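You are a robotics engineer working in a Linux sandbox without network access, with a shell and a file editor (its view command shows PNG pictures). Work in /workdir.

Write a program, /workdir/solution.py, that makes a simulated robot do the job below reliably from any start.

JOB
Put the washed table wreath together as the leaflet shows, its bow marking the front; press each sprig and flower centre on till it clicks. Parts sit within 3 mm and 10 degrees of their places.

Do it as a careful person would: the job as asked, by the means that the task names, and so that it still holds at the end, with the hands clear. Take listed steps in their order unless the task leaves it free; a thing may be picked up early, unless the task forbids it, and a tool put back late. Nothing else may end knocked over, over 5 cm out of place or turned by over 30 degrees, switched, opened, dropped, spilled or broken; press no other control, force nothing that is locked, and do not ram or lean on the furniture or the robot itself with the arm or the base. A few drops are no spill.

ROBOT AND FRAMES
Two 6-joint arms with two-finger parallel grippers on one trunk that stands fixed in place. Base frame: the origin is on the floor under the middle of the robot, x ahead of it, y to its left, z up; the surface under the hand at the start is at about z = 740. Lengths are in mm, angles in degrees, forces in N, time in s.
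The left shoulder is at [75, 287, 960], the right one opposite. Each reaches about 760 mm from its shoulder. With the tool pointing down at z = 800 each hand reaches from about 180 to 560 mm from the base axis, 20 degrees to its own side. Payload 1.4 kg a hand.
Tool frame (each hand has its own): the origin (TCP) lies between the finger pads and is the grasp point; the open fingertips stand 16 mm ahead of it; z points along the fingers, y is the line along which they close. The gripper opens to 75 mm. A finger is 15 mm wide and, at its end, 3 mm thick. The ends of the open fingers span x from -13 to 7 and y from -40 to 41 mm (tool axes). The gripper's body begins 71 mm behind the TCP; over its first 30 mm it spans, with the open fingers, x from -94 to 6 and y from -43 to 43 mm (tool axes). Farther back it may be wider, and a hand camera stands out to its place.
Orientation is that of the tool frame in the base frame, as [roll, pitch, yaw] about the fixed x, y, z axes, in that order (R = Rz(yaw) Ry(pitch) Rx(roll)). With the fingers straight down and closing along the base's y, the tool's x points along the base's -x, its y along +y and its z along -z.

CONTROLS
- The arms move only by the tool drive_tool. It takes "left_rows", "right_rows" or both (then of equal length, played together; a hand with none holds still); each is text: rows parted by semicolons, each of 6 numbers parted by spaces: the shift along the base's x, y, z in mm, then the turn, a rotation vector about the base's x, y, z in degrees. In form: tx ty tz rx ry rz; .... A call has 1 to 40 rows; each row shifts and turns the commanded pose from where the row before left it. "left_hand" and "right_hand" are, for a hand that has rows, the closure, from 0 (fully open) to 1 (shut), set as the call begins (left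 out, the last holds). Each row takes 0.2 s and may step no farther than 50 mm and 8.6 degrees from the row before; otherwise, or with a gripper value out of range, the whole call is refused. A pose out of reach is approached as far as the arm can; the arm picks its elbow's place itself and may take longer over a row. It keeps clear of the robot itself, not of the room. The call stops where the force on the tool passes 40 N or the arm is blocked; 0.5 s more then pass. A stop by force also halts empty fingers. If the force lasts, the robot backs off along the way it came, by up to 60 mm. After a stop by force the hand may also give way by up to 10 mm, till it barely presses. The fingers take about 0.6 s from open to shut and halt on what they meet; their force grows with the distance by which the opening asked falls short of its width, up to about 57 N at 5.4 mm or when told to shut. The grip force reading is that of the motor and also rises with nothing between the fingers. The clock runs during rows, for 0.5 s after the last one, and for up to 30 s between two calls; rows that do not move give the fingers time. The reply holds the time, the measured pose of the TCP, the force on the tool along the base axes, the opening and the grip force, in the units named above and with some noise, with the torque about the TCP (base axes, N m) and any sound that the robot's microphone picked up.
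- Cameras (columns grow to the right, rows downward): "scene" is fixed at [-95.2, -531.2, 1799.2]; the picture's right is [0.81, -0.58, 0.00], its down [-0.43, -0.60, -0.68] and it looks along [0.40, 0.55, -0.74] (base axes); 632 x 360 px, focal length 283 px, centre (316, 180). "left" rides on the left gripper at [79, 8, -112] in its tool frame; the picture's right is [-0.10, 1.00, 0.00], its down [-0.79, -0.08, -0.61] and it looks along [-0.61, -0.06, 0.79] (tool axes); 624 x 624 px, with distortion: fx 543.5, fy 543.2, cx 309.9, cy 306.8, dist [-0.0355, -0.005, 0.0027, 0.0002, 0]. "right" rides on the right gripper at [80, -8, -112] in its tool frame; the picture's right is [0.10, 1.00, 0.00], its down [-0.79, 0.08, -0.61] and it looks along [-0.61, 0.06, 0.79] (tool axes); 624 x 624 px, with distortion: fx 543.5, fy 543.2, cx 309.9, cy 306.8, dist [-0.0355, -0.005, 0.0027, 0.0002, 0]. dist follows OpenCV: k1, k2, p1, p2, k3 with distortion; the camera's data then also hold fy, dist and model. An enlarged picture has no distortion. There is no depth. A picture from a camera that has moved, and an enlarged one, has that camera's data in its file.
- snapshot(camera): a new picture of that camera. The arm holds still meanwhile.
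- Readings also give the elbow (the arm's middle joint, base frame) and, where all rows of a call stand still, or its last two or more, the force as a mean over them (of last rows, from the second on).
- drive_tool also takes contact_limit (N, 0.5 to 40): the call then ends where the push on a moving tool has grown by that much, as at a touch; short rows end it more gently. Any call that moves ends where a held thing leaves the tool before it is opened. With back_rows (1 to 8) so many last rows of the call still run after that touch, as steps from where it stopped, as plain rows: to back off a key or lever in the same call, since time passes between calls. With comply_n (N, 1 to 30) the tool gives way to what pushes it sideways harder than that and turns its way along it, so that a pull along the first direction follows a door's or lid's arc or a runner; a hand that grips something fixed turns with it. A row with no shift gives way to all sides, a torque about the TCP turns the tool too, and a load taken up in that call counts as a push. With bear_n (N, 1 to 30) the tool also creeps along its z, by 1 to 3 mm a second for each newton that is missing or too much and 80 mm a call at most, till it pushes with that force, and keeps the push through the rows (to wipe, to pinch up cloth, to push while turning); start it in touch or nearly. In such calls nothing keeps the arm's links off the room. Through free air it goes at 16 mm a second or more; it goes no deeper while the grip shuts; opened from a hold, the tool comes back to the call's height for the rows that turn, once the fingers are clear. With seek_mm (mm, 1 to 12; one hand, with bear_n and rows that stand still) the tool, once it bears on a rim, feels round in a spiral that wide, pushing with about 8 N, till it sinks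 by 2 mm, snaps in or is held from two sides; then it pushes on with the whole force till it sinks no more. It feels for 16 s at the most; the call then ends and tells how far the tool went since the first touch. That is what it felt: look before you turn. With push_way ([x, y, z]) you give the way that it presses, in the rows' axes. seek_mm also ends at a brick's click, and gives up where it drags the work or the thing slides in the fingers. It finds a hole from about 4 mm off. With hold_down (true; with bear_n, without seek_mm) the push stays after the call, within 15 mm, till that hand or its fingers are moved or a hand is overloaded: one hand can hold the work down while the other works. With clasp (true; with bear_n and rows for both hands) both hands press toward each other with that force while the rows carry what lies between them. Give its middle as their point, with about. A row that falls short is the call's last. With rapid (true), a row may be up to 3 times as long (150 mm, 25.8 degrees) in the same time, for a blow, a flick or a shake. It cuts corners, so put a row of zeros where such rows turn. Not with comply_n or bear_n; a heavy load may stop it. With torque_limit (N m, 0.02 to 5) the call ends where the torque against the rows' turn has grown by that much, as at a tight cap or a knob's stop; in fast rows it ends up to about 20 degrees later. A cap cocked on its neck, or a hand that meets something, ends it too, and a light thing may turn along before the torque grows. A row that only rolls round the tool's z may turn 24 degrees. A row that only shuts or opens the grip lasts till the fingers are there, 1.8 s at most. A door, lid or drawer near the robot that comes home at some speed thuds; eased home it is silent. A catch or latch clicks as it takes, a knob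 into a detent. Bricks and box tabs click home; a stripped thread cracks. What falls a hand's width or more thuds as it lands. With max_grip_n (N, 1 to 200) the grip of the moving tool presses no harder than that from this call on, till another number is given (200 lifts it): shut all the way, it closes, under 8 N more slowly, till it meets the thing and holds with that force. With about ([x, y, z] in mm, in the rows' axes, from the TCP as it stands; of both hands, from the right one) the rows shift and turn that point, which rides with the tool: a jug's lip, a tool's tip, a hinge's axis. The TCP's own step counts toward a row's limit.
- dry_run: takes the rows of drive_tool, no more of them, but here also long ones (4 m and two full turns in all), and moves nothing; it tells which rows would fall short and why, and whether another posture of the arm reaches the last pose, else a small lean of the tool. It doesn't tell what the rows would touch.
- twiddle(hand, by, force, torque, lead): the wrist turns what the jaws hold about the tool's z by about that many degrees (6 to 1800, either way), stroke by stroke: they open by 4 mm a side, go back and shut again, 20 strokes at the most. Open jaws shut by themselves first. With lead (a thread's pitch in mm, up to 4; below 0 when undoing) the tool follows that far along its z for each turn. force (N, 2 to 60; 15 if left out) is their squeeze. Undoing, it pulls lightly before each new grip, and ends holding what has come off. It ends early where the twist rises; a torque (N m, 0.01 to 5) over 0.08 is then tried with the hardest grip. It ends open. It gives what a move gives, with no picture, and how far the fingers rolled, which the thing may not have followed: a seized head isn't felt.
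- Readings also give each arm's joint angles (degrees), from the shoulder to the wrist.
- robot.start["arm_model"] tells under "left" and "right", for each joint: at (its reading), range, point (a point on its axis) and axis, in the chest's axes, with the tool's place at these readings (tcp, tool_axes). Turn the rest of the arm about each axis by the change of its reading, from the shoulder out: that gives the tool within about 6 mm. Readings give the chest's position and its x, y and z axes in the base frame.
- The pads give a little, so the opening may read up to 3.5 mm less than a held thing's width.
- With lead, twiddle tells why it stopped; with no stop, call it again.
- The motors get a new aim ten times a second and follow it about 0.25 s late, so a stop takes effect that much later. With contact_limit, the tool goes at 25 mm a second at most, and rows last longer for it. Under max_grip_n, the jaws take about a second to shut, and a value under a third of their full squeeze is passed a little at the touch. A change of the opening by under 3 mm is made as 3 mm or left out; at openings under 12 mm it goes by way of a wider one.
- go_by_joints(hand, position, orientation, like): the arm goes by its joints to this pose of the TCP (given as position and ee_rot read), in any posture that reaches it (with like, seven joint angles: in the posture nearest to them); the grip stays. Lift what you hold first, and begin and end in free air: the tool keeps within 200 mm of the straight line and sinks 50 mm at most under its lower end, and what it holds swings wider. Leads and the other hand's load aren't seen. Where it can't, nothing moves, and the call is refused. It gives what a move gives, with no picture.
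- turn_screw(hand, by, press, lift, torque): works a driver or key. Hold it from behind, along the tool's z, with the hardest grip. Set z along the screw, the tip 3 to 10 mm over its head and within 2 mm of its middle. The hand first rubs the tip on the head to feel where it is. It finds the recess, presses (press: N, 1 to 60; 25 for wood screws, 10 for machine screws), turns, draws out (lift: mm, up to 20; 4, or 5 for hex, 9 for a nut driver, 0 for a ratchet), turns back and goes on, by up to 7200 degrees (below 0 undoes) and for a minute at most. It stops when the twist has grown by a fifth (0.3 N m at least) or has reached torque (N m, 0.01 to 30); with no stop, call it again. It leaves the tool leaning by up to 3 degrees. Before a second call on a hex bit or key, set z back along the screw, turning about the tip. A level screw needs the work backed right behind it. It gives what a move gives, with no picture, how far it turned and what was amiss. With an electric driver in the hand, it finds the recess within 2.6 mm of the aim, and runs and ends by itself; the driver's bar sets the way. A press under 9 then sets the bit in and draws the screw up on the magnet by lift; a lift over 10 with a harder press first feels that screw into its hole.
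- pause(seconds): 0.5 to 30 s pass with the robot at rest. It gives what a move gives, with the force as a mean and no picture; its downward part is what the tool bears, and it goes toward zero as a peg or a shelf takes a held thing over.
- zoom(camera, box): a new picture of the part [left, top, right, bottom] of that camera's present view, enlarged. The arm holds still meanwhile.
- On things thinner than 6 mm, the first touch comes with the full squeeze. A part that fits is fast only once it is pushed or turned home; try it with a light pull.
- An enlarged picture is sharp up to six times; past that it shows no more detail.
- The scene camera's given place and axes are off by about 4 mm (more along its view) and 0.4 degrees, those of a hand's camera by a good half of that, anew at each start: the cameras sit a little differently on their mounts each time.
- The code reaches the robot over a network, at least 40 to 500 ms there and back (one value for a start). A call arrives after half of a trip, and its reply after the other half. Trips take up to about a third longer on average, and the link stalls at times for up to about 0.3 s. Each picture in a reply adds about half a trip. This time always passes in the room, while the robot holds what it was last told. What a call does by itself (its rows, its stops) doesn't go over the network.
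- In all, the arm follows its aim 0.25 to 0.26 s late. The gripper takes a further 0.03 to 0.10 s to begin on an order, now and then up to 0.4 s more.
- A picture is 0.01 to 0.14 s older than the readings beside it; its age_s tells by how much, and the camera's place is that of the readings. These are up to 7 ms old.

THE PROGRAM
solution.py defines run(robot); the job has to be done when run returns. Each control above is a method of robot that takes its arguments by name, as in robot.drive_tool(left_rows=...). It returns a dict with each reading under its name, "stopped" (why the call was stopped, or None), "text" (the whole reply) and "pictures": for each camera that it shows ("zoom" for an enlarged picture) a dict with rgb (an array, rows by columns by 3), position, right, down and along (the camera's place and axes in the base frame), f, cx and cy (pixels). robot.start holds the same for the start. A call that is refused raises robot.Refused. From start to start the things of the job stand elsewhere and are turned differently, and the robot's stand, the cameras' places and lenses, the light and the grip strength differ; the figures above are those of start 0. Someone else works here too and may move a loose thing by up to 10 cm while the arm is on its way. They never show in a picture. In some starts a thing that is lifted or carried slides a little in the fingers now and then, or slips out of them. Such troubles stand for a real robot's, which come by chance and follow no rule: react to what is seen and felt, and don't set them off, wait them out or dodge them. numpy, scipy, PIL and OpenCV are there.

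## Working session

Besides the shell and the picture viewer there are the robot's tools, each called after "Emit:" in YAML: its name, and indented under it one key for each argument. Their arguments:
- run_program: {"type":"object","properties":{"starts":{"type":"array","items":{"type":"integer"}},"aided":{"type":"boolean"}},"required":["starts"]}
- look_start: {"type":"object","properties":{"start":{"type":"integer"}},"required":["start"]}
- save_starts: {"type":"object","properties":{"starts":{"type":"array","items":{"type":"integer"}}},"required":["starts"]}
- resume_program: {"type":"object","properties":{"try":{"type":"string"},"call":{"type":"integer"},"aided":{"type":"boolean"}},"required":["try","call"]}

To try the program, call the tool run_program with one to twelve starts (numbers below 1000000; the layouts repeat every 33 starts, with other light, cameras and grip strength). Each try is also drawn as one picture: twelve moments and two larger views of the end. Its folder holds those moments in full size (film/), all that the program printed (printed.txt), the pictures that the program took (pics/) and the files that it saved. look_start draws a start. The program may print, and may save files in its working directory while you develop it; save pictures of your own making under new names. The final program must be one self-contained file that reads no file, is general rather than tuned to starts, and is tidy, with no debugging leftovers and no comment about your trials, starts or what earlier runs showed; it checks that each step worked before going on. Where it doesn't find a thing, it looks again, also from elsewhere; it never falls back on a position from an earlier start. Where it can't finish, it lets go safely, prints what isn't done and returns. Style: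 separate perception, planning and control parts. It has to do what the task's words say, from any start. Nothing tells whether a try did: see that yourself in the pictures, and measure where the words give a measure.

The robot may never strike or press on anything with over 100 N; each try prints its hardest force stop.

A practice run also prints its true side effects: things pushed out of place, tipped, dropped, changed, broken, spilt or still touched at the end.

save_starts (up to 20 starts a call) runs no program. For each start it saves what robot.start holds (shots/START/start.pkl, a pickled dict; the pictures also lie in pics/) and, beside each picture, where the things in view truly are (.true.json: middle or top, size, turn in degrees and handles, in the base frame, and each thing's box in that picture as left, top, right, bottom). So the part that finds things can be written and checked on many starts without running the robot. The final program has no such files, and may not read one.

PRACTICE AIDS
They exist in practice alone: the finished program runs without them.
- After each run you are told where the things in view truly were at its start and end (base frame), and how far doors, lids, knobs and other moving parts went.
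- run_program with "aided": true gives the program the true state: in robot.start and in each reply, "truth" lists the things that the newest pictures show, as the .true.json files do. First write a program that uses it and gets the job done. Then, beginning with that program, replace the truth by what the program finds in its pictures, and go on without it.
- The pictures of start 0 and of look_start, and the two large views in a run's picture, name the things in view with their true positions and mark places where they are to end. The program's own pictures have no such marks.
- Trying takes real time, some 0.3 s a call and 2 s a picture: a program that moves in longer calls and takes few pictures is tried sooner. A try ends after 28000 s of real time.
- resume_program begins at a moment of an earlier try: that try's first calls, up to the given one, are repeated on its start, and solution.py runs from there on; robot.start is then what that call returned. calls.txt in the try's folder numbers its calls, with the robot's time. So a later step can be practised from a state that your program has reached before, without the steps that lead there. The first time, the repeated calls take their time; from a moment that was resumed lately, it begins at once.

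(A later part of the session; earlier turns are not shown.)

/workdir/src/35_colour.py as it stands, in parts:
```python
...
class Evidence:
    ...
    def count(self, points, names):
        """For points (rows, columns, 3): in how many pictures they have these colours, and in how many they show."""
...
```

```bash
cd /workdir && cat > /tmp/tl.py <<'E'
import sys,glob,re,json,numpy as np
run=sys.argv[1]
for s in sys.argv[2:]:
    P=sorted(glob.glob(f'/workdir/runs/{run}_start{s}/pics/*.png'),key=lambda p:int(re.findall(r'(\d+)_\w+\.png',p)[0]))
    seq=''.join({'left':'l','right':'r','zoom':'Z','scene':''}[re.findall(r'\d+_(\w+)\.png',p)[0]] for p in P)
    seq=re.sub('Z+','| ',seq)
    print(s,seq.count('|'),' '.join((w if len(w)<10 else f'<{len(w)-1}>|') for w in seq.split()))
E
python3 /tmp/tl.py 028 221 222 223 224 225 226 227 228 229 230 231 232
```

```text
221 17 <36>| rllll| llllll| llllllrr| <10>| llllll| llllllrr| rrllllrr| <10>| llrrr| rrrr| rrrr| rrrr| rrrr| rrrrr| rrrrr| rlrrr| rr
222 18 <36>| rllll| llllllrr| <10>| <14>| rrllll| llllllrr| rrllllrr| <17>| llrrr| rrrr| r| rrrr| rrrr| rrrr| rrrrr| rrrrr| rrrrr| rr
223 17 <36>| rllllrr| rrllllrr| <13>| <11>| rrllll| llllllrr| rrllllrr| rrllllrr| rrrrr| rrrr| rrrr| rrrr| rrrr| rrrrr| rrrrr| rrrrr| rl
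224 25 <36>| rllllrr| rrllllrr| <10>| llllllrr| rlllllrr| rrllllrr| rrllllrr| r| r| rlllllrr| rlrrr| rrrr| rrrr| rrrlll| l| l| l| l| lllll| lrrr| rrrrr| rlrrr| rrrrr| r| rl
225 19 <35>| r| rllll| llllll| <10>| <14>| llllll| llllll| llllllrr| <11>| rrrrr| rrrr| r| rrrr| rrrlll| lrrr| rrrrr| rrrrr| rlrrr| rl
226 17 <36>| rllll| llllllrr| rrllllrr| <11>| rrllllrr| rrllllrr| rrllllrr| <10>| llrrr| rrrr| rrrr| rlll| lrrr| rrrrr| rrrrr| rrrrr| rr
227 16 <36>| rllllrr| <10>| <10>| llllllrr| <12>| llllllrr| <10>| llrrr| rrrr| rrrr| rrrr| rrrr| rrrrr| rrrrr| rrrrr| rr
228 18 <36>| rllllrr| rrllllrr| rrllllrr| rlllllrr| rlllllrr| rrllllrr| <10>| <11>| l| llrrr| rrrr| rrrr| rrrlll| lrrr| rrrrr| rrrrr| rlrrr| rl
229 17 <36>| rllll| llllllrr| <10>| <14>| llllll| llllll| llllll| llllllrr| rlrrr| rrrr| rrrr| rrrlll| lrrr| rrrrr| rrrrr| <33>| ll
230 19 <36>| rllll| llllllrr| <10>| <11>| <9>| llllllrr| rrllllrr| rrllllrr| rlrrr| rrrr| rrrr| rrrlll| l| lrrr| rrrrr| r| rrrrr| rlrrr| rl
231 17 <46>| rllllrr| rrllllrr| <11>| <11>| rrllll| llllll| llllllrr| rrllllrr| rrrrr| rrrr| rrrr| rrrr| rrrr| rrrrr| rrrrr| rrrrr| rr
232 17 <36>| rllll| llllllrr| rrllllrr| <10>| llllll| <11>| rrllllrr| <10>| llrrr| rrrr| rrrr| rrrr| rrrr| rrrrr| rrrrr| rrrrr| rr
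```

```bash
cd /workdir && cat > /tmp/zs.py <<'E'
import sys,glob,re,cv2,numpy as np
run,s,a,b=sys.argv[1],sys.argv[2],int(sys.argv[3]),int(sys.argv[4]); cols=int(sys.argv[5]) if len(sys.argv)>5 else 6
P=sorted(glob.glob(f'/workdir/runs/{run}_start{s}/pics/*.png'),key=lambda p:int(re.findall(r'(\d+)_\w+\.png',p)[0]))
num=lambda p:int(re.findall(r'(\d+)_\w+\.png',p)[0])
if b==0:
    print(' '.join(p.split('/')[-1][:-4].replace('_left','l').replace('_right','r').replace('_zoom','Z') for p in P if num(p)>=a)); sys.exit()
w=1800//cols; ims=[]
for p in P:
    if a<=num(p)<=b:
        im=cv2.resize(cv2.imread(p),(w,w),interpolation=cv2.INTER_AREA); im=np.clip(255*(im/255.)**0.75,0,255).astype(np.uint8)
        cv2.putText(im,p.split('/')[-1][:-4],(4,20),0,0.7,(0,255,255),2); ims.append(im)
while len(ims)%cols: ims.append(0*ims[0])
cv2.imwrite('/tmp/m1.png',np.vstack([np.hstack(ims[i:i+cols]) for i in range(0,len(ims),cols)]))
E
python3 /tmp/zs.py 028 224 420 0
```

```text
429l 430r 438r 440Z 442Z 452r 455r 465l 467l 469l 478l 479r 487r 489Z 491Z 514r 516Z 518Z 549r 551Z 554Z 569r 573l 583l 586l 588l 596l 597r 606r 608Z 620r 624l 634r 636r 643r 645Z 648Z 657r 659r 661r 668r 670Z 672Z 682r 684r 686r 693r 695Z 697Z 706r 708r 710r 725l 727l 735l 737Z 739Z 759l 761Z 763Z 785l 788Z 790Z 810l 812Z 814Z 836l 838Z 840Z 865l 867l 870l 872l 879l 881Z 883Z 894l 896r 898r 906r 908Z 910Z 921r 924r 934r 936r 943r 945Z 947Z 957r 961l 972r 974r 981r 983Z 985Z 994r 997r 1007r 1009r 1016r 1019Z 1021Z 1040r 1042Z 1044Z 1061r 1065l
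```

```bash
cd /workdir && python3 /tmp/zs.py 028 224 706 896 6
```

```text
(no output)
```

View /tmp/m1.png

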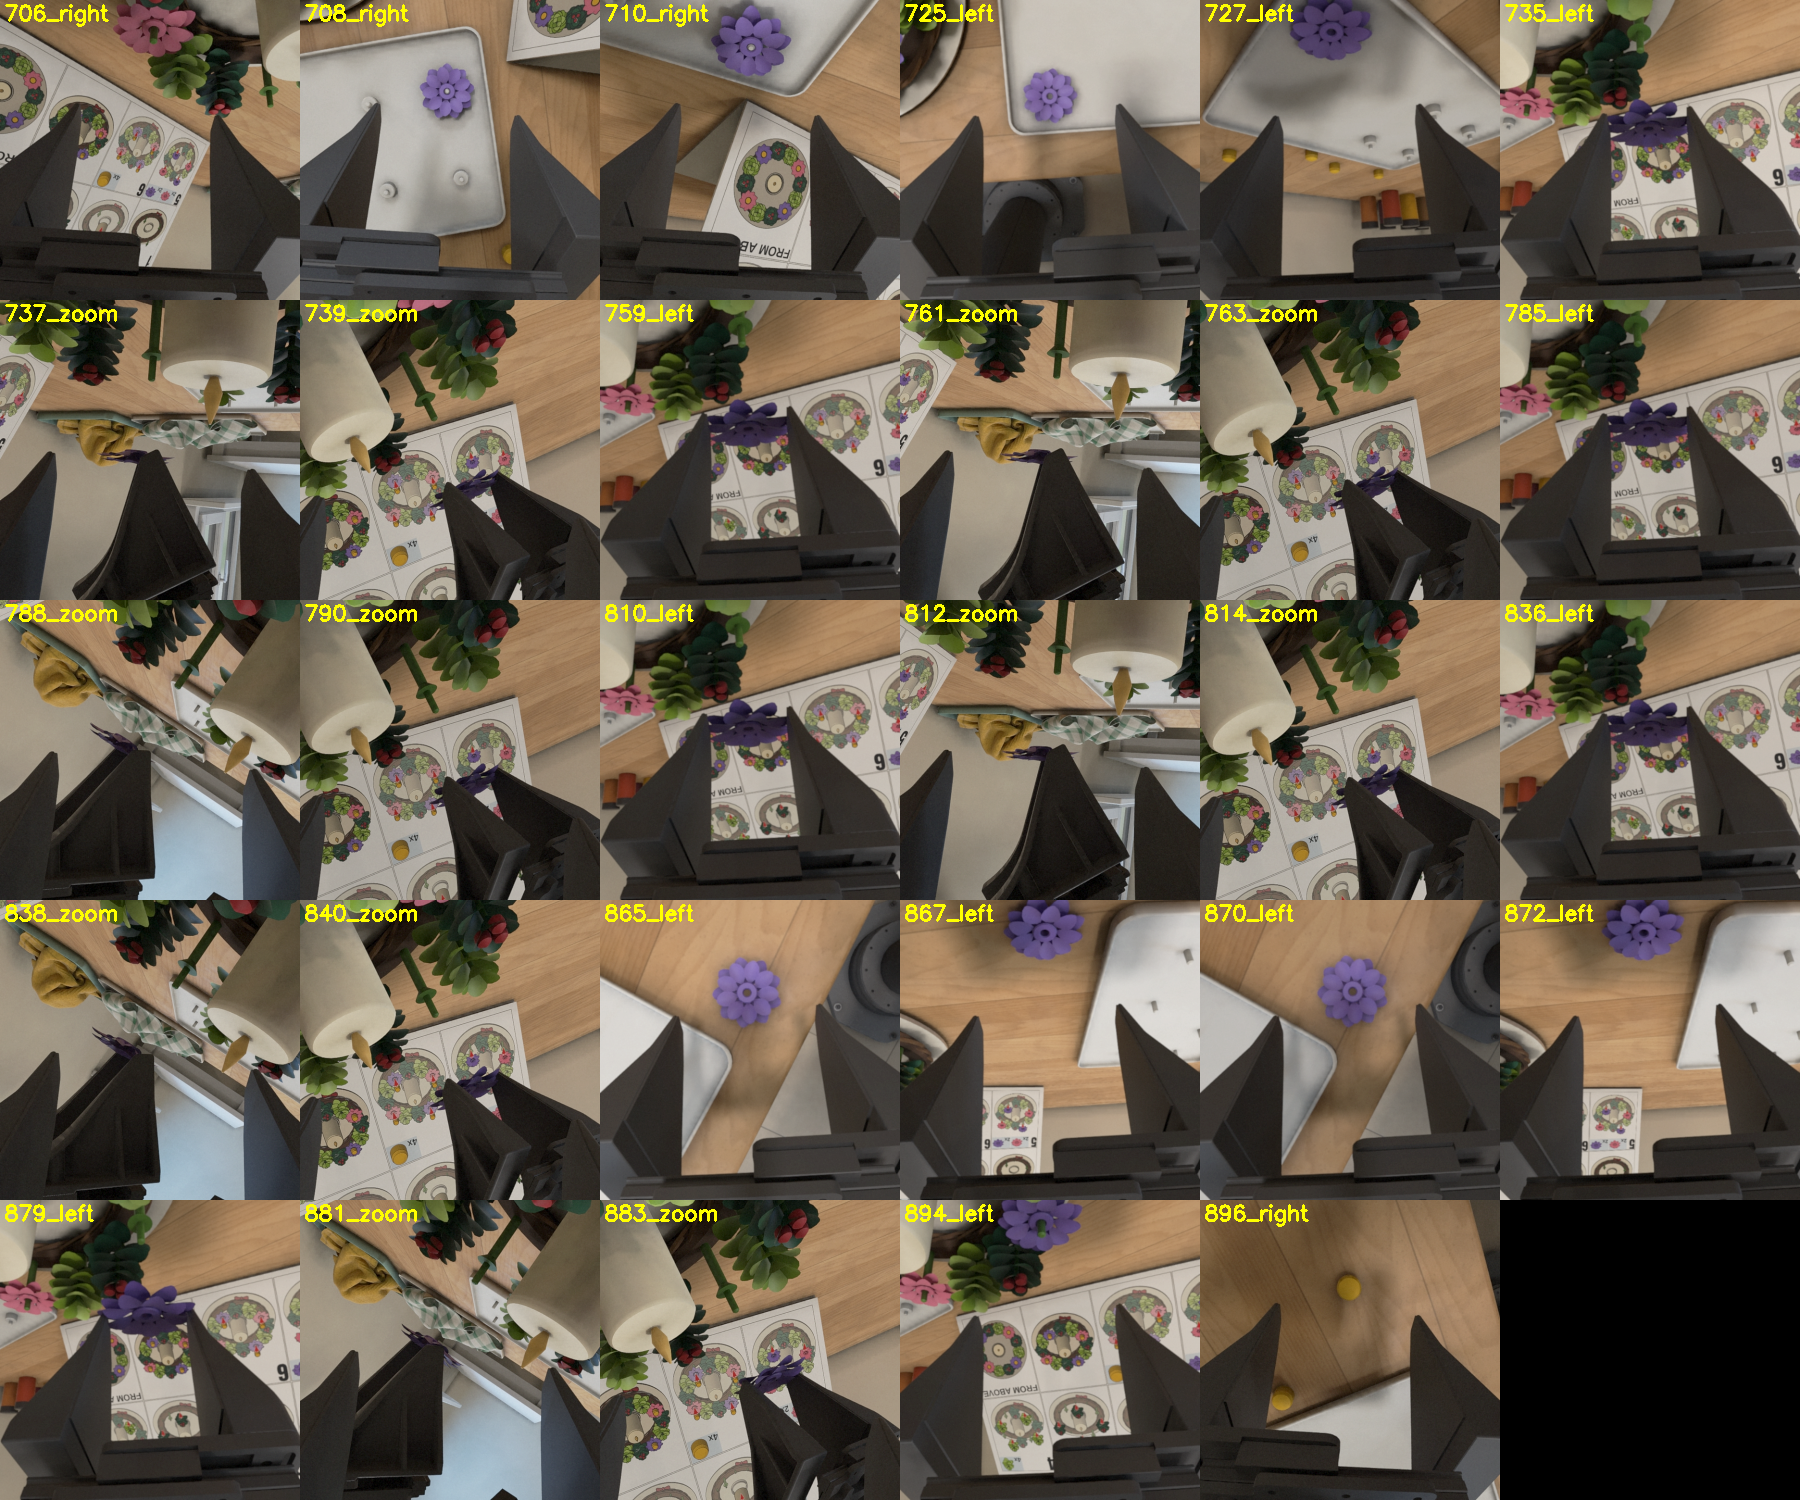

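Emit:
run_program:
  starts: [233,234,235,236,237,238,239,240,241,242,243,244]

```text
start 233: the program ran to its end; ended at 1806 s after 783 calls; force stops 0; side effects: none; picture: runs/029_start233/film.png
truly, at the start (base frame, mm): wreath ring middle [512.0, 44.0, 779.0], turned 162.0 degrees; plastic flower middle [603.0, -220.0, 758.0], turned -90.0 degrees; plastic flower middle [603.0, -310.0, 758.0], turned -90.0 degrees; plastic flower middle [525.0, -310.0, 758.0], turned -90.0 degrees; plastic flower middle [525.0, -220.0, 758.0], turned -90.0 degrees; battery candle middle [408.0, -188.0, 797.0], turned -28.0 degrees; berry sprig middle [709.0, 360.0, 756.0], turned -155.0 degrees; flower centre middle [415.0, -436.0, 748.0], turned -169.0 degrees; leaf sprig middle [593.0, 387.0, 759.0], turned 165.0 degrees; berry sprig middle [559.0, 306.0, 759.0], turned 99.0 degrees; flower centre middle [429.0, -259.0, 752.0], turned 94.0 degrees; leaf sprig middle [539.0, 393.0, 759.0], turned -34.0 degrees; berry sprig middle [488.0, 310.0, 759.0], turned 141.0 degrees; flower centre middle [655.0, -274.0, 748.0], turned -69.0 degrees; leaf sprig middle [353.0, 512.0, 756.0], turned 138.0 degrees; berry sprig middle [398.0, 356.0, 759.0], turned 113.0 degrees
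truly, at the end (base frame, mm): wreath ring middle [512.0, 44.0, 779.0], turned 162.0 degrees; plastic flower middle [472.0, 122.0, 806.0], turned -65.0 degrees; plastic flower middle [590.0, 84.0, 806.0], turned -47.0 degrees; plastic flower middle [552.0, -35.0, 806.0], turned -61.0 degrees; plastic flower middle [433.0, 4.0, 806.0], turned -4.0 degrees; battery candle middle [511.0, 44.0, 803.0], turned 0.0 degrees; berry sprig middle [517.0, 132.0, 797.0], turned 118.0 degrees; leaf sprig middle [586.0, -4.0, 797.0], turned 102.0 degrees; berry sprig middle [600.0, 39.0, 797.0], turned -37.0 degrees; flower centre middle [552.0, -34.0, 816.0], turned 104.0 degrees; leaf sprig middle [560.0, 118.0, 797.0], turned 42.0 degrees; berry sprig middle [507.0, -44.0, 797.0], turned 102.0 degrees; flower centre middle [590.0, 84.0, 816.0], turned -27.0 degrees; leaf sprig middle [464.0, -30.0, 797.0], turned 87.0 degrees; berry sprig middle [424.0, 49.0, 797.0], turned 113.0 degrees; flower centre middle [472.0, 123.0, 816.0], turned -73.0 degrees

start 234: the program ran to its end; ended at 258 s after 101 calls; force stops 0; side effects: none; picture: runs/029_start234/film.png
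truly, at the start (base frame, mm): wreath ring middle [472.0, 174.0, 779.0], turned -108.0 degrees; plastic flower middle [607.0, -108.0, 758.0], turned -88.0 degrees; plastic flower middle [611.0, -198.0, 758.0], turned -88.0 degrees; plastic flower middle [533.0, -201.0, 758.0], turned -88.0 degrees; battery candle middle [400.0, -88.0, 797.0], turned -56.0 degrees; berry sprig middle [705.0, 456.0, 756.0], turned -172.0 degrees; leaf sprig middle [621.0, 433.0, 759.0], turned 163.0 degrees; berry sprig middle [520.0, 428.0, 759.0], turned 63.0 degrees; flower centre middle [495.0, -296.0, 748.0], turned -119.0 degrees; leaf sprig middle [570.0, 516.0, 759.0], turned 15.0 degrees; berry sprig middle [459.0, 443.0, 774.0], turned 132.0 degrees; leaf sprig middle [369.0, 580.0, 774.0], turned -91.0 degrees; berry sprig middle [387.0, 527.0, 774.0], turned -117.0 degrees; flower centre middle [443.0, -234.0, 752.0], turned 6.0 degrees; leaf sprig middle [473.0, 517.0, 760.0], turned 139.0 degrees; tea towel middle [100.0, -475.0, 999.0], its own corners [[316.0, -469.0, 847.0], [-103.0, -463.0, 833.0], [-112.0, -482.0, 852.0], [295.0, -491.0, 835.0]], 6% lying open
truly, at the end (base frame, mm): wreath ring middle [472.0, 174.0, 779.0], turned -108.0 degrees; plastic flower middle [607.0, -108.0, 758.0], turned -88.0 degrees; plastic flower middle [611.0, -198.0, 758.0], turned -88.0 degrees; plastic flower middle [533.0, -201.0, 758.0], turned -88.0 degrees; plastic flower middle [529.0, -111.0, 758.0], turned -88.0 degrees; battery candle middle [400.0, -88.0, 797.0], turned -56.0 degrees; flower centre middle [633.0, -296.0, 748.0], turned 121.0 degrees; leaf sprig middle [621.0, 433.0, 759.0], turned 163.0 degrees; berry sprig middle [520.0, 428.0, 759.0], turned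 63.0 degrees; flower centre middle [495.0, -296.0, 748.0], turned -119.0 degrees; flower centre middle [581.0, -297.0, 748.0], turned 35.0 degrees; leaf sprig middle [369.0, 580.0, 774.0], turned -91.0 degrees; berry sprig middle [387.0, 527.0, 774.0], turned -117.0 degrees; flower centre middle [443.0, -234.0, 752.0], turned 6.0 degrees; tea towel middle [100.0, -475.0, 999.0], its own corners [[316.0, -469.0, 847.0], [-103.0, -463.0, 833.0], [-112.0, -482.0, 852.0], [295.0, -491.0, 835.0]], 6% lying open; white drying tray middle [501.0, -157.0, 750.0], turned -88.0 degrees
Stopped: the ring couldn't be measured.
Not done: 1 x candle not fitted.
Not done: 4 x berry sprig not fitted.
Not done: 4 x leaf sprig not fitted.
Not done: 2 x purple flower not fitted.
Not done: 2 x pink flower not fitted.
Not done: 4 x flower centre not fitted.

start 235: the program ran to its end; ended at 1588 s after 694 calls; force stops 0; side effects: none; picture: runs/029_start235/film.png
truly, at the start (base frame, mm): wreath ring middle [434.0, -33.0, 779.0], turned -99.0 degrees; plastic flower middle [553.0, -320.0, 758.0], turned -90.0 degrees; plastic flower middle [553.0, -410.0, 758.0], turned -90.0 degrees; plastic flower middle [475.0, -410.0, 758.0], turned -90.0 degrees; plastic flower middle [475.0, -320.0, 758.0], turned -90.0 degrees; battery candle middle [329.0, -323.0, 797.0], turned 126.0 degrees; berry sprig middle [553.0, 327.0, 774.0], turned -90.0 degrees; flower centre middle [413.0, -326.0, 752.0], turned -161.0 degrees; berry sprig middle [517.0, 250.0, 759.0], turned 172.0 degrees; leaf sprig middle [481.0, 327.0, 774.0], turned 95.0 degrees; berry sprig middle [425.0, 282.0, 759.0], turned 87.0 degrees; flower centre middle [416.0, -415.0, 752.0],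 turned -111.0 degrees; leaf sprig middle [337.0, 243.0, 774.0], turned -154.0 degrees; berry sprig middle [383.0, 334.0, 759.0], turned -2.0 degrees; leaf sprig middle [473.0, 211.0, 759.0], turned 65.0 degrees; white drying tray middle [445.0, -365.0, 750.0], turned -90.0 degrees
truly, at the end (base frame, mm): wreath ring middle [434.0, -33.0, 779.0], turned -99.0 degrees; plastic flower middle [505.0, 18.0, 806.0], turned -115.0 degrees; plastic flower middle [382.0, 38.0, 806.0], turned -37.0 degrees; plastic flower middle [363.0, -85.0, 806.0], turned 45.0 degrees; plastic flower middle [486.0, -105.0, 806.0], turned -54.0 degrees; battery candle middle [434.0, -34.0, 803.0], turned 161.0 degrees; berry sprig middle [425.0, 55.0, 797.0], turned -115.0 degrees; flower centre middle [486.0, -104.0, 816.0], turned -140.0 degrees; leaf sprig middle [515.0, -69.0, 797.0], turned 130.0 degrees; berry sprig middle [443.0, -120.0, 797.0], turned 3.0 degrees; flower centre middle [383.0, 38.0, 816.0], turned -86.0 degrees; leaf sprig middle [354.0, 3.0, 797.0], turned 11.0 degrees; berry sprig middle [522.0, -24.0, 797.0], turned 50.0 degrees; flower centre middle [363.0, -84.0, 816.0], turned -60.0 degrees; leaf sprig middle [470.0, 47.0, 797.0], turned -162.0 degrees; berry sprig middle [347.0, -42.0, 797.0], turned -55.0 degrees

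start 236: the program ran to its end; ended at 1905 s after 757 calls; force stops 0; side effects: none; picture: runs/029_start236/film.png
truly, at the start (base frame, mm): wreath ring middle [494.0, 82.0, 779.0], turned 91.0 degrees; plastic flower middle [592.0, -205.0, 758.0], turned -92.0 degrees; plastic flower middle [590.0, -295.0, 758.0], turned -92.0 degrees; plastic flower middle [512.0, -293.0, 758.0], turned -92.0 degrees; plastic flower middle [514.0, -203.0, 758.0], turned -92.0 degrees; battery candle middle [368.0, -233.0, 797.0], turned -74.0 degrees; berry sprig middle [598.0, 430.0, 774.0], turned -89.0 degrees; flower centre middle [406.0, -366.0, 748.0], turned -31.0 degrees; leaf sprig middle [662.0, 356.0, 755.0], turned 7.0 degrees; berry sprig middle [560.0, 326.0, 759.0], turned -87.0 degrees; flower centre middle [662.0, -275.0, 748.0], turned -9.0 degrees; leaf sprig middle [526.0, 428.0, 774.0], turned 96.0 degrees; berry sprig middle [465.0, 321.0, 759.0], turned -78.0 degrees; flower centre middle [659.0, -343.0, 748.0], turned 170.0 degrees; leaf sprig middle [390.0, 388.0, 759.0], turned 34.0 degrees; berry sprig middle [389.0, 447.0, 760.0], turned -65.0 degrees
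truly, at the end (base frame, mm): wreath ring middle [494.0, 82.0, 779.0], turned 91.0 degrees; plastic flower middle [555.0, 145.0, 806.0], turned -63.0 degrees; plastic flower middle [431.0, 144.0, 806.0], turned -46.0 degrees; plastic flower middle [432.0, 19.0, 806.0], turned -121.0 degrees; plastic flower middle [557.0, 20.0, 806.0], turned -77.0 degrees; battery candle middle [494.0, 83.0, 803.0], turned -43.0 degrees; berry sprig middle [470.0, 167.0, 797.0], turned -119.0 degrees; flower centre middle [555.0, 145.0, 816.0], turned 120.0 degrees; leaf sprig middle [579.0, 60.0, 797.0], turned -13.0 degrees; berry sprig middle [409.0, 58.0, 797.0], turned 2.0 degrees; flower centre middle [557.0, 21.0, 816.0], turned 21.0 degrees; leaf sprig middle [516.0, 167.0, 797.0], turned 67.0 degrees; berry sprig middle [579.0, 106.0, 797.0], turned 15.0 degrees; flower centre middle [431.0, 144.0, 816.0], turned -145.0 degrees; leaf sprig middle [409.0, 104.0, 797.0], turned 15.0 degrees; berry sprig middle [518.0, -3.0, 797.0], turned 23.0 degrees

start 237: the program ran to its end; ended at 1731 s after 788 calls; force stops 0; side effects: none; picture: runs/029_start237/film.png
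truly, at the start (base frame, mm): wreath ring middle [425.0, 88.0, 779.0], turned -11.0 degrees; plastic flower middle [474.0, -208.0, 758.0], turned -89.0 degrees; plastic flower middle [476.0, -298.0, 758.0], turned -89.0 degrees; plastic flower middle [398.0, -300.0, 758.0], turned -89.0 degrees; plastic flower middle [396.0, -210.0, 758.0], turned -89.0 degrees; battery candle middle [281.0, -202.0, 797.0], turned -89.0 degrees; berry sprig middle [498.0, 450.0, 760.0], turned 9.0 degrees; leaf sprig middle [607.0, 363.0, 756.0], turned 126.0 degrees; berry sprig middle [444.0, 313.0, 760.0], turned 45.0 degrees; leaf sprig middle [425.0, 391.0, 760.0], turned 157.0 degrees; berry sprig middle [376.0, 305.0, 760.0], turned -12.0 degrees; leaf sprig middle [287.0, 343.0, 774.0], turned -154.0 degrees; flower centre middle [348.0, -233.0, 752.0], turned 157.0 degrees; leaf sprig middle [359.0, 427.0, 774.0], turned -43.0 degrees; white drying tray middle [395.0, 385.0, 748.0], turned -90.0 degrees; white drying tray middle [367.0, -256.0, 750.0], turned -89.0 degrees
truly, at the end (base frame, mm): wreath ring middle [425.0, 88.0, 779.0], turned -11.0 degrees; plastic flower middle [497.0, 137.0, 806.0], turned -13.0 degrees; plastic flower middle [475.0, 15.0, 806.0], turned -53.0 degrees; plastic flower middle [352.0, 39.0, 806.0], turned -9.0 degrees; battery candle middle [425.0, 90.0, 803.0], turned -54.0 degrees; berry sprig middle [431.0, 0.0, 797.0], turned 80.0 degrees; flower centre middle [498.0, 138.0, 816.0], turned 108.0 degrees; leaf sprig middle [504.0, 50.0, 797.0], turned 48.0 degrees; berry sprig middle [337.0, 82.0, 797.0], turned 154.0 degrees; berry sprig middle [418.0, 176.0, 797.0], turned -116.0 degrees; leaf sprig middle [387.0, 9.0, 797.0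], turned -179.0 degrees; berry sprig middle [513.0, 95.0, 797.0], turned -24.0 degrees; flower centre middle [474.0, 15.0, 816.0], turned 177.0 degrees; leaf sprig middle [463.0, 167.0, 797.0], turned -86.0 degrees; white drying tray middle [367.0, -256.0, 750.0], turned -89.0 degrees; white drying tray middle [395.0, 385.0, 748.0], turned -90.0 degrees

start 238: the program ran to its end; ended at 1799 s after 738 calls; force stops 0; side effects: none; picture: runs/029_start238/film.png
truly, at the start (base frame, mm): wreath ring middle [380.0, -10.0, 779.0], turned 110.0 degrees; plastic flower middle [492.0, -345.0, 758.0], turned -87.0 degrees; plastic flower middle [414.0, -350.0, 758.0], turned -87.0 degrees; plastic flower middle [409.0, -260.0, 758.0], turned -87.0 degrees; battery candle middle [302.0, -253.0, 797.0], turned 86.0 degrees; berry sprig middle [497.0, 368.0, 774.0], turned -92.0 degrees; flower centre middle [322.0, -401.0, 752.0], turned -33.0 degrees; berry sprig middle [477.0, 291.0, 760.0], turned -10.0 degrees; leaf sprig middle [407.0, 332.0, 759.0], turned -89.0 degrees; berry sprig middle [366.0, 257.0, 759.0], turned 143.0 degrees; flower centre middle [286.0, -460.0, 748.0], turned 127.0 degrees; leaf sprig middle [278.0, 293.0, 774.0], turned -156.0 degrees; berry sprig middle [286.0, 348.0, 759.0], turned -43.0 degrees; flower centre middle [356.0, -359.0, 752.0], turned 140.0 degrees; leaf sprig middle [353.0, 374.0, 774.0], turned -45.0 degrees; white drying tray middle [382.0, -306.0, 750.0], turned -87.0 degrees
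truly, at the end (base frame, mm): wreath ring middle [380.0, -10.0, 779.0], turned 110.0 degrees; plastic flower middle [417.0, 69.0, 806.0], turned -119.0 degrees; plastic flower middle [300.0, 27.0, 806.0], turned -36.0 degrees; plastic flower middle [342.0, -90.0, 806.0], turned -96.0 degrees; plastic flower middle [459.0, -48.0, 806.0], turned -38.0 degrees; battery candle middle [379.0, -11.0, 803.0], turned 106.0 degrees; berry sprig middle [330.0, 62.0, 797.0], turned -147.0 degrees; flower centre middle [418.0, 69.0, 816.0], turned 107.0 degrees; leaf sprig middle [468.0, -3.0, 797.0], turned 65.0 degrees; berry sprig middle [430.0, -83.0, 797.0], turned 13.0 degrees; flower centre middle [301.0, 27.0, 816.0], turned 14.0 degrees; leaf sprig middle [387.0, -98.0, 797.0], turned 127.0 degrees; berry sprig middle [308.0, -60.0, 797.0], turned 141.0 degrees; flower centre middle [343.0, -90.0, 816.0], turned -168.0 degrees; leaf sprig middle [373.0, 77.0, 797.0], turned 178.0 degrees; berry sprig middle [453.0, 40.0, 797.0], turned -176.0 degrees

start 239: the program ran to its end; ended at 1742 s after 764 calls; force stops 0; side effects: none; picture: runs/029_start239/film.png
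truly, at the start (base frame, mm): wreath ring middle [477.0, 59.0, 779.0], turned -20.0 degrees; plastic flower middle [653.0, -220.0, 758.0], turned -90.0 degrees; plastic flower middle [653.0, -310.0, 758.0], turned -90.0 degrees; plastic flower middle [575.0, -310.0, 758.0], turned -90.0 degrees; plastic flower middle [575.0, -220.0, 758.0], turned -90.0 degrees; battery candle middle [460.0, -209.0, 797.0], turned -90.0 degrees; berry sprig middle [653.0, 449.0, 759.0], turned 99.0 degrees; flower centre middle [494.0, -338.0, 752.0], turned 174.0 degrees; leaf sprig middle [716.0, 344.0, 757.0], turned -75.0 degrees; berry sprig middle [629.0, 304.0, 759.0], turned 29.0 degrees; flower centre middle [515.0, -390.0, 748.0], turned -33.0 degrees; leaf sprig middle [523.0, 310.0, 759.0], turned 63.0 degrees; berry sprig middle [527.0, 377.0, 759.0], turned 98.0 degrees; leaf sprig middle [437.0, 343.0, 774.0], turned -154.0 degrees; berry sprig middle [437.0, 427.0, 774.0], turned -117.0 degrees; leaf sprig middle [509.0, 427.0, 774.0], turned -43.0 degrees
truly, at the end (base frame, mm): wreath ring middle [477.0, 59.0, 779.0], turned -20.0 degrees; plastic flower middle [514.0, -21.0, 806.0], turned -80.0 degrees; plastic flower middle [557.0, 96.0, 806.0], turned -57.0 degrees; plastic flower middle [440.0, 139.0, 806.0], turned -50.0 degrees; plastic flower middle [397.0, 22.0, 806.0], turned -6.0 degrees; battery candle middle [477.0, 59.0, 803.0], turned -65.0 degrees; berry sprig middle [565.0, 51.0, 797.0], turned 24.0 degrees; flower centre middle [397.0, 22.0, 816.0], turned -148.0 degrees; leaf sprig middle [528.0, 131.0, 797.0], turned -124.0 degrees; berry sprig middle [486.0, 147.0, 797.0], turned -86.0 degrees; flower centre middle [514.0, -21.0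, 816.0], turned 36.0 degrees; leaf sprig middle [549.0, 8.0, 797.0], turned 84.0 degrees; berry sprig middle [469.0, -28.0, 797.0], turned 69.0 degrees; flower centre middle [441.0, 139.0, 816.0], turned 16.0 degrees; leaf sprig middle [406.0, 110.0, 797.0], turned -142.0 degrees; berry sprig middle [390.0, 67.0, 797.0], turned 177.0 degrees

start 240: the program ran to its end; ended at 1618 s after 750 calls; force stops 0; side effects: none; picture: runs/029_start240/film.png
truly, at the start (base frame, mm): wreath ring middle [394.0, -49.0, 779.0], turned 31.0 degrees; plastic flower middle [552.0, -314.0, 758.0], turned -91.0 degrees; plastic flower middle [551.0, -404.0, 758.0], turned -91.0 degrees; plastic flower middle [473.0, -403.0, 758.0], turned -91.0 degrees; plastic flower middle [474.0, -313.0, 758.0], turned -91.0 degrees; battery candle middle [332.0, -320.0, 797.0], turned -13.0 degrees; berry sprig middle [657.0, 307.0, 756.0], turned 171.0 degrees; leaf sprig middle [563.0, 254.0, 760.0], turned 154.0 degrees; berry sprig middle [475.0, 205.0, 760.0], turned -164.0 degrees; flower centre middle [516.0, -502.0, 748.0], turned 62.0 degrees; leaf sprig middle [477.0, 324.0, 774.0], turned 92.0 degrees; berry sprig middle [511.0, 265.0, 760.0], turned -129.0 degrees; flower centre middle [614.0, -432.0, 748.0], turned -116.0 degrees; leaf sprig middle [329.0, 248.0, 774.0], turned -157.0 degrees; berry sprig middle [416.0, 345.0, 760.0], turned -38.0 degrees; flower centre middle [418.0, -508.0, 748.0], turned -24.0 degrees
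truly, at the end (base frame, mm): wreath ring middle [394.0, -49.0, 779.0], turned 31.0 degrees; plastic flower middle [479.0, -71.0, 806.0], turned -16.0 degrees; plastic flower middle [416.0, 36.0, 806.0], turned -89.0 degrees; plastic flower middle [309.0, -26.0, 806.0], turned -15.0 degrees; plastic flower middle [372.0, -134.0, 806.0], turned -91.0 degrees; battery candle middle [393.0, -48.0, 803.0], turned -13.0 degrees; berry sprig middle [456.0, 14.0, 797.0], turned -166.0 degrees; flower centre middle [372.0, -134.0, 816.0], turned -36.0 degrees; leaf sprig middle [479.0, -25.0, 797.0], turned 45.0 degrees; berry sprig middle [332.0, -112.0, 797.0], turned 17.0 degrees; flower centre middle [479.0, -71.0, 816.0], turned 122.0 degrees; leaf sprig middle [309.0, -72.0, 797.0], turned 32.0 degrees; berry sprig middle [457.0, -110.0, 797.0], turned -172.0 degrees; flower centre middle [416.0, 36.0, 816.0], turned -56.0 degrees; leaf sprig middle [370.0, 36.0, 797.0], turned -142.0 degrees; berry sprig middle [331.0, 13.0, 797.0], turned 149.0 degrees

start 241: the program ran to its end; ended at 1802 s after 851 calls; force stops 0; side effects: none; picture: runs/029_start241/film.png
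truly, at the start (base frame, mm): wreath ring middle [509.0, 116.0, 779.0], turned -70.0 degrees; plastic flower middle [617.0, -151.0, 758.0], turned -92.0 degrees; plastic flower middle [539.0, -148.0, 758.0], turned -92.0 degrees; battery candle middle [451.0, -150.0, 797.0], turned 49.0 degrees; berry sprig middle [708.0, 427.0, 756.0], turned -116.0 degrees; flower centre middle [471.0, -411.0, 748.0], turned -95.0 degrees; leaf sprig middle [603.0, 393.0, 774.0], turned -16.0 degrees; berry sprig middle [520.0, 351.0, 759.0], turned 165.0 degrees; flower centre middle [615.0, -329.0, 748.0], turned -170.0 degrees; leaf sprig middle [573.0, 471.0, 759.0], turned 82.0 degrees; berry sprig middle [452.0, 360.0, 759.0], turned 174.0 degrees; flower centre middle [503.0, -339.0, 748.0], turned -17.0 degrees; leaf sprig middle [366.0, 401.0, 759.0], turned 9.0 degrees; berry sprig middle [386.0, 455.0, 759.0], turned 85.0 degrees; flower centre middle [440.0, -222.0, 752.0], turned -178.0 degrees; leaf sprig middle [470.0, 461.0, 760.0], turned 154.0 degrees
truly, at the end (base frame, mm): wreath ring middle [510.0, 117.0, 779.0], turned -70.0 degrees; plastic flower middle [473.0, 36.0, 806.0], turned -120.0 degrees; plastic flower middle [590.0, 80.0, 806.0], turned -63.0 degrees; plastic flower middle [547.0, 197.0, 806.0], turned -11.0 degrees; plastic flower middle [430.0, 153.0, 806.0], turned -46.0 degrees; battery candle middle [510.0, 116.0, 803.0], turned 69.0 degrees; berry sprig middle [582.0, 168.0, 797.0], turned 81.0 degrees; flower centre middle [547.0, 197.0, 816.0], turned -105.0 degrees; leaf sprig middle [502.0, 204.0, 797.0], turned -40.0 degrees; berry sprig middle [561.0, 45.0, 797.0], turned -10.0 degrees; flower centre middle [430.0, 153.0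, 816.0], turned -119.0 degrees; leaf sprig middle [598.0, 125.0, 797.0], turned -173.0 degrees; berry sprig middle [438.0, 66.0, 797.0], turned -24.0 degrees; flower centre middle [590.0, 80.0, 816.0], turned 19.0 degrees; leaf sprig middle [422.0, 108.0, 797.0], turned 16.0 degrees; berry sprig middle [459.0, 188.0, 797.0], turned -92.0 degrees

start 242: the program ran to its end; ended at 1728 s after 792 calls; force stops 0; side effects: none; picture: runs/029_start242/film.png
truly, at the start (base frame, mm): wreath ring middle [402.0, 129.0, 779.0], turned 30.0 degrees; plastic flower middle [513.0, -154.0, 758.0], turned -87.0 degrees; plastic flower middle [518.0, -244.0, 758.0], turned -87.0 degrees; plastic flower middle [440.0, -248.0, 758.0], turned -87.0 degrees; plastic flower middle [435.0, -159.0, 758.0], turned -87.0 degrees; battery candle middle [273.0, -358.0, 793.0], turned -17.0 degrees; berry sprig middle [515.0, 407.0, 760.0], turned 34.0 degrees; flower centre middle [375.0, -190.0, 752.0], turned 131.0 degrees; berry sprig middle [466.0, 386.0, 760.0], turned 8.0 degrees; flower centre middle [466.0, -339.0, 748.0], turned -38.0 degrees; leaf sprig middle [450.0, 462.0, 760.0], turned -74.0 degrees; berry sprig middle [364.0, 367.0, 759.0], turned 53.0 degrees; flower centre middle [513.0, -348.0, 748.0], turned -108.0 degrees; leaf sprig middle [265.0, 399.0, 760.0], turned -12.0 degrees; berry sprig middle [272.0, 465.0, 760.0], turned 31.0 degrees; flower centre middle [386.0, -241.0, 752.0], turned -156.0 degrees
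truly, at the end (base frame, mm): wreath ring middle [403.0, 132.0, 779.0], turned 29.0 degrees; plastic flower middle [318.0, 157.0, 806.0], turned -60.0 degrees; plastic flower middle [428.0, 217.0, 806.0], turned -44.0 degrees; plastic flower middle [487.0, 107.0, 806.0], turned -43.0 degrees; plastic flower middle [378.0, 47.0, 806.0], turned -88.0 degrees; battery candle middle [404.0, 131.0, 803.0], turned 117.0 degrees; berry sprig middle [467.0, 193.0, 797.0], turned 176.0 degrees; flower centre middle [487.0, 107.0, 816.0], turned 174.0 degrees; leaf sprig middle [317.0, 112.0, 797.0], turned 178.0 degrees; berry sprig middle [339.0, 72.0, 797.0], turned 156.0 degrees; flower centre middle [319.0, 157.0, 816.0], turned 21.0 degrees; leaf sprig middle [424.0, 47.0, 797.0], turned 28.0 degrees; berry sprig middle [342.0, 196.0, 797.0], turned 64.0 degrees; flower centre middle [428.0, 217.0, 816.0], turned -49.0 degrees; leaf sprig middle [489.0, 153.0, 797.0], turned -107.0 degrees; berry sprig middle [464.0, 68.0, 797.0], turned -29.0 degrees

start 243: the program ran to its end; ended at 1771 s after 756 calls; force stops 0; side effects: none; picture: runs/029_start243/film.png
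truly, at the start (base frame, mm): wreath ring middle [459.0, 45.0, 779.0], turned 179.0 degrees; plastic flower middle [574.0, -198.0, 758.0], turned -89.0 degrees; plastic flower middle [576.0, -288.0, 758.0], turned -89.0 degrees; plastic flower middle [498.0, -290.0, 758.0], turned -89.0 degrees; plastic flower middle [496.0, -200.0, 758.0], turned -89.0 degrees; battery candle middle [402.0, -197.0, 797.0], turned 121.0 degrees; berry sprig middle [553.0, 427.0, 774.0], turned -90.0 degrees; flower centre middle [583.0, -410.0, 748.0], turned 108.0 degrees; leaf sprig middle [572.0, 354.0, 759.0], turned -176.0 degrees; berry sprig middle [481.0, 343.0, 774.0], turned 21.0 degrees; flower centre middle [496.0, -407.0, 748.0], turned 150.0 degrees; leaf sprig middle [506.0, 400.0, 759.0], turned -91.0 degrees; berry sprig middle [429.0, 321.0, 759.0], turned 66.0 degrees; flower centre middle [413.0, -388.0, 748.0], turned 137.0 degrees; leaf sprig middle [385.0, 363.0, 759.0], turned -68.0 degrees; flower centre middle [344.0, -384.0, 748.0], turned 42.0 degrees
truly, at the end (base frame, mm): wreath ring middle [459.0, 45.0, 779.0], turned 179.0 degrees; plastic flower middle [399.0, 108.0, 806.0], turned -74.0 degrees; plastic flower middle [523.0, 106.0, 806.0], turned -43.0 degrees; plastic flower middle [519.0, -18.0, 806.0], turned -45.0 degrees; plastic flower middle [395.0, -16.0, 806.0], turned 2.0 degrees; battery candle middle [459.0, 44.0, 803.0], turned 150.0 degrees; berry sprig middle [374.0, 24.0, 797.0], turned -151.0 degrees; flower centre middle [523.0, 106.0, 816.0], turned 166.0 degrees; leaf sprig middle [544.0, 20.0, 797.0], turned -46.0 degrees; berry sprig middle [439.0, 131.0, 797.0], turned 5.0 degrees; flower centre middle [520.0,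 -18.0, 816.0], turned -165.0 degrees; leaf sprig middle [375.0, 70.0, 797.0], turned 86.0 degrees; berry sprig middle [480.0, -40.0, 797.0], turned 44.0 degrees; flower centre middle [399.0, 109.0, 816.0], turned -162.0 degrees; leaf sprig middle [435.0, -39.0, 797.0], turned 135.0 degrees; berry sprig middle [545.0, 66.0, 797.0], turned -151.0 degrees

start 244: the program ran to its end; ended at 1568 s after 735 calls; force stops 0; side effects: none; picture: runs/029_start244/film.png
truly, at the start (base frame, mm): wreath ring middle [403.0, 24.0, 779.0], turned 72.0 degrees; plastic flower middle [513.0, -265.0, 758.0], turned -91.0 degrees; plastic flower middle [511.0, -355.0, 758.0], turned -91.0 degrees; plastic flower middle [433.0, -353.0, 758.0], turned -91.0 degrees; plastic flower middle [435.0, -263.0, 758.0], turned -91.0 degrees; battery candle middle [306.0, -251.0, 797.0], turned -100.0 degrees; berry sprig middle [503.0, 377.0, 774.0], turned -90.0 degrees; flower centre middle [288.0, -446.0, 748.0], turned -177.0 degrees; leaf sprig middle [606.0, 313.0, 756.0], turned -132.0 degrees; berry sprig middle [445.0, 247.0, 760.0], turned -89.0 degrees; flower centre middle [300.0, -488.0, 748.0], turned 53.0 degrees; leaf sprig middle [431.0, 377.0, 774.0], turned 95.0 degrees; berry sprig middle [359.0, 293.0, 774.0], turned 132.0 degrees; leaf sprig middle [274.0, 318.0, 760.0], turned -6.0 degrees; berry sprig middle [269.0, 394.0, 759.0], turned -45.0 degrees; leaf sprig middle [354.0, 394.0, 760.0], turned -61.0 degrees
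truly, at the end (base frame, mm): wreath ring middle [403.0, 24.0, 779.0], turned 72.0 degrees; plastic flower middle [482.0, 63.0, 806.0], turned -4.0 degrees; plastic flower middle [364.0, 102.0, 806.0], turned -48.0 degrees; plastic flower middle [325.0, -16.0, 806.0], turned 31.0 degrees; plastic flower middle [443.0, -55.0, 806.0], turned -51.0 degrees; battery candle middle [403.0, 23.0, 803.0], turned -89.0 degrees; berry sprig middle [398.0, -64.0, 797.0], turned -138.0 degrees; flower centre middle [364.0, 102.0, 816.0], turned -47.0 degrees; leaf sprig middle [330.0, 72.0, 797.0], turned 43.0 degrees; berry sprig middle [408.0, 111.0, 797.0], turned 161.0 degrees; flower centre middle [482.0, 63.0, 816.0], turned -145.0 degrees; leaf sprig middle [355.0, -50.0, 797.0], turned 30.0 degrees; berry sprig middle [315.0, 29.0, 797.0], turned 83.0 degrees; leaf sprig middle [452.0, 97.0, 797.0], turned -79.0 degrees; berry sprig middle [491.0, 18.0, 797.0], turned 27.0 degrees; flower centre middle [325.0, -16.0, 816.0], turned -105.0 degrees
```

```bash
cd /workdir && python3 /tmp/zs.py 029 234 0 0 && python3 /tmp/zs.py 029 234 0 45 6
```

```text
000_scene 000l 000r 005l 009l 012l 014l 017l 020l 022l 025l 029r 032r 034r 037r 039r 042r 044r 048l 052l 055l 057l 060l 062l 065l 068l 072r 074r 076r 079r 082r 084r 087r 091l 094l 097l 099l 101l 104l 106l 108l 112r 114r 116r 119r 121r 123r 126r
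```

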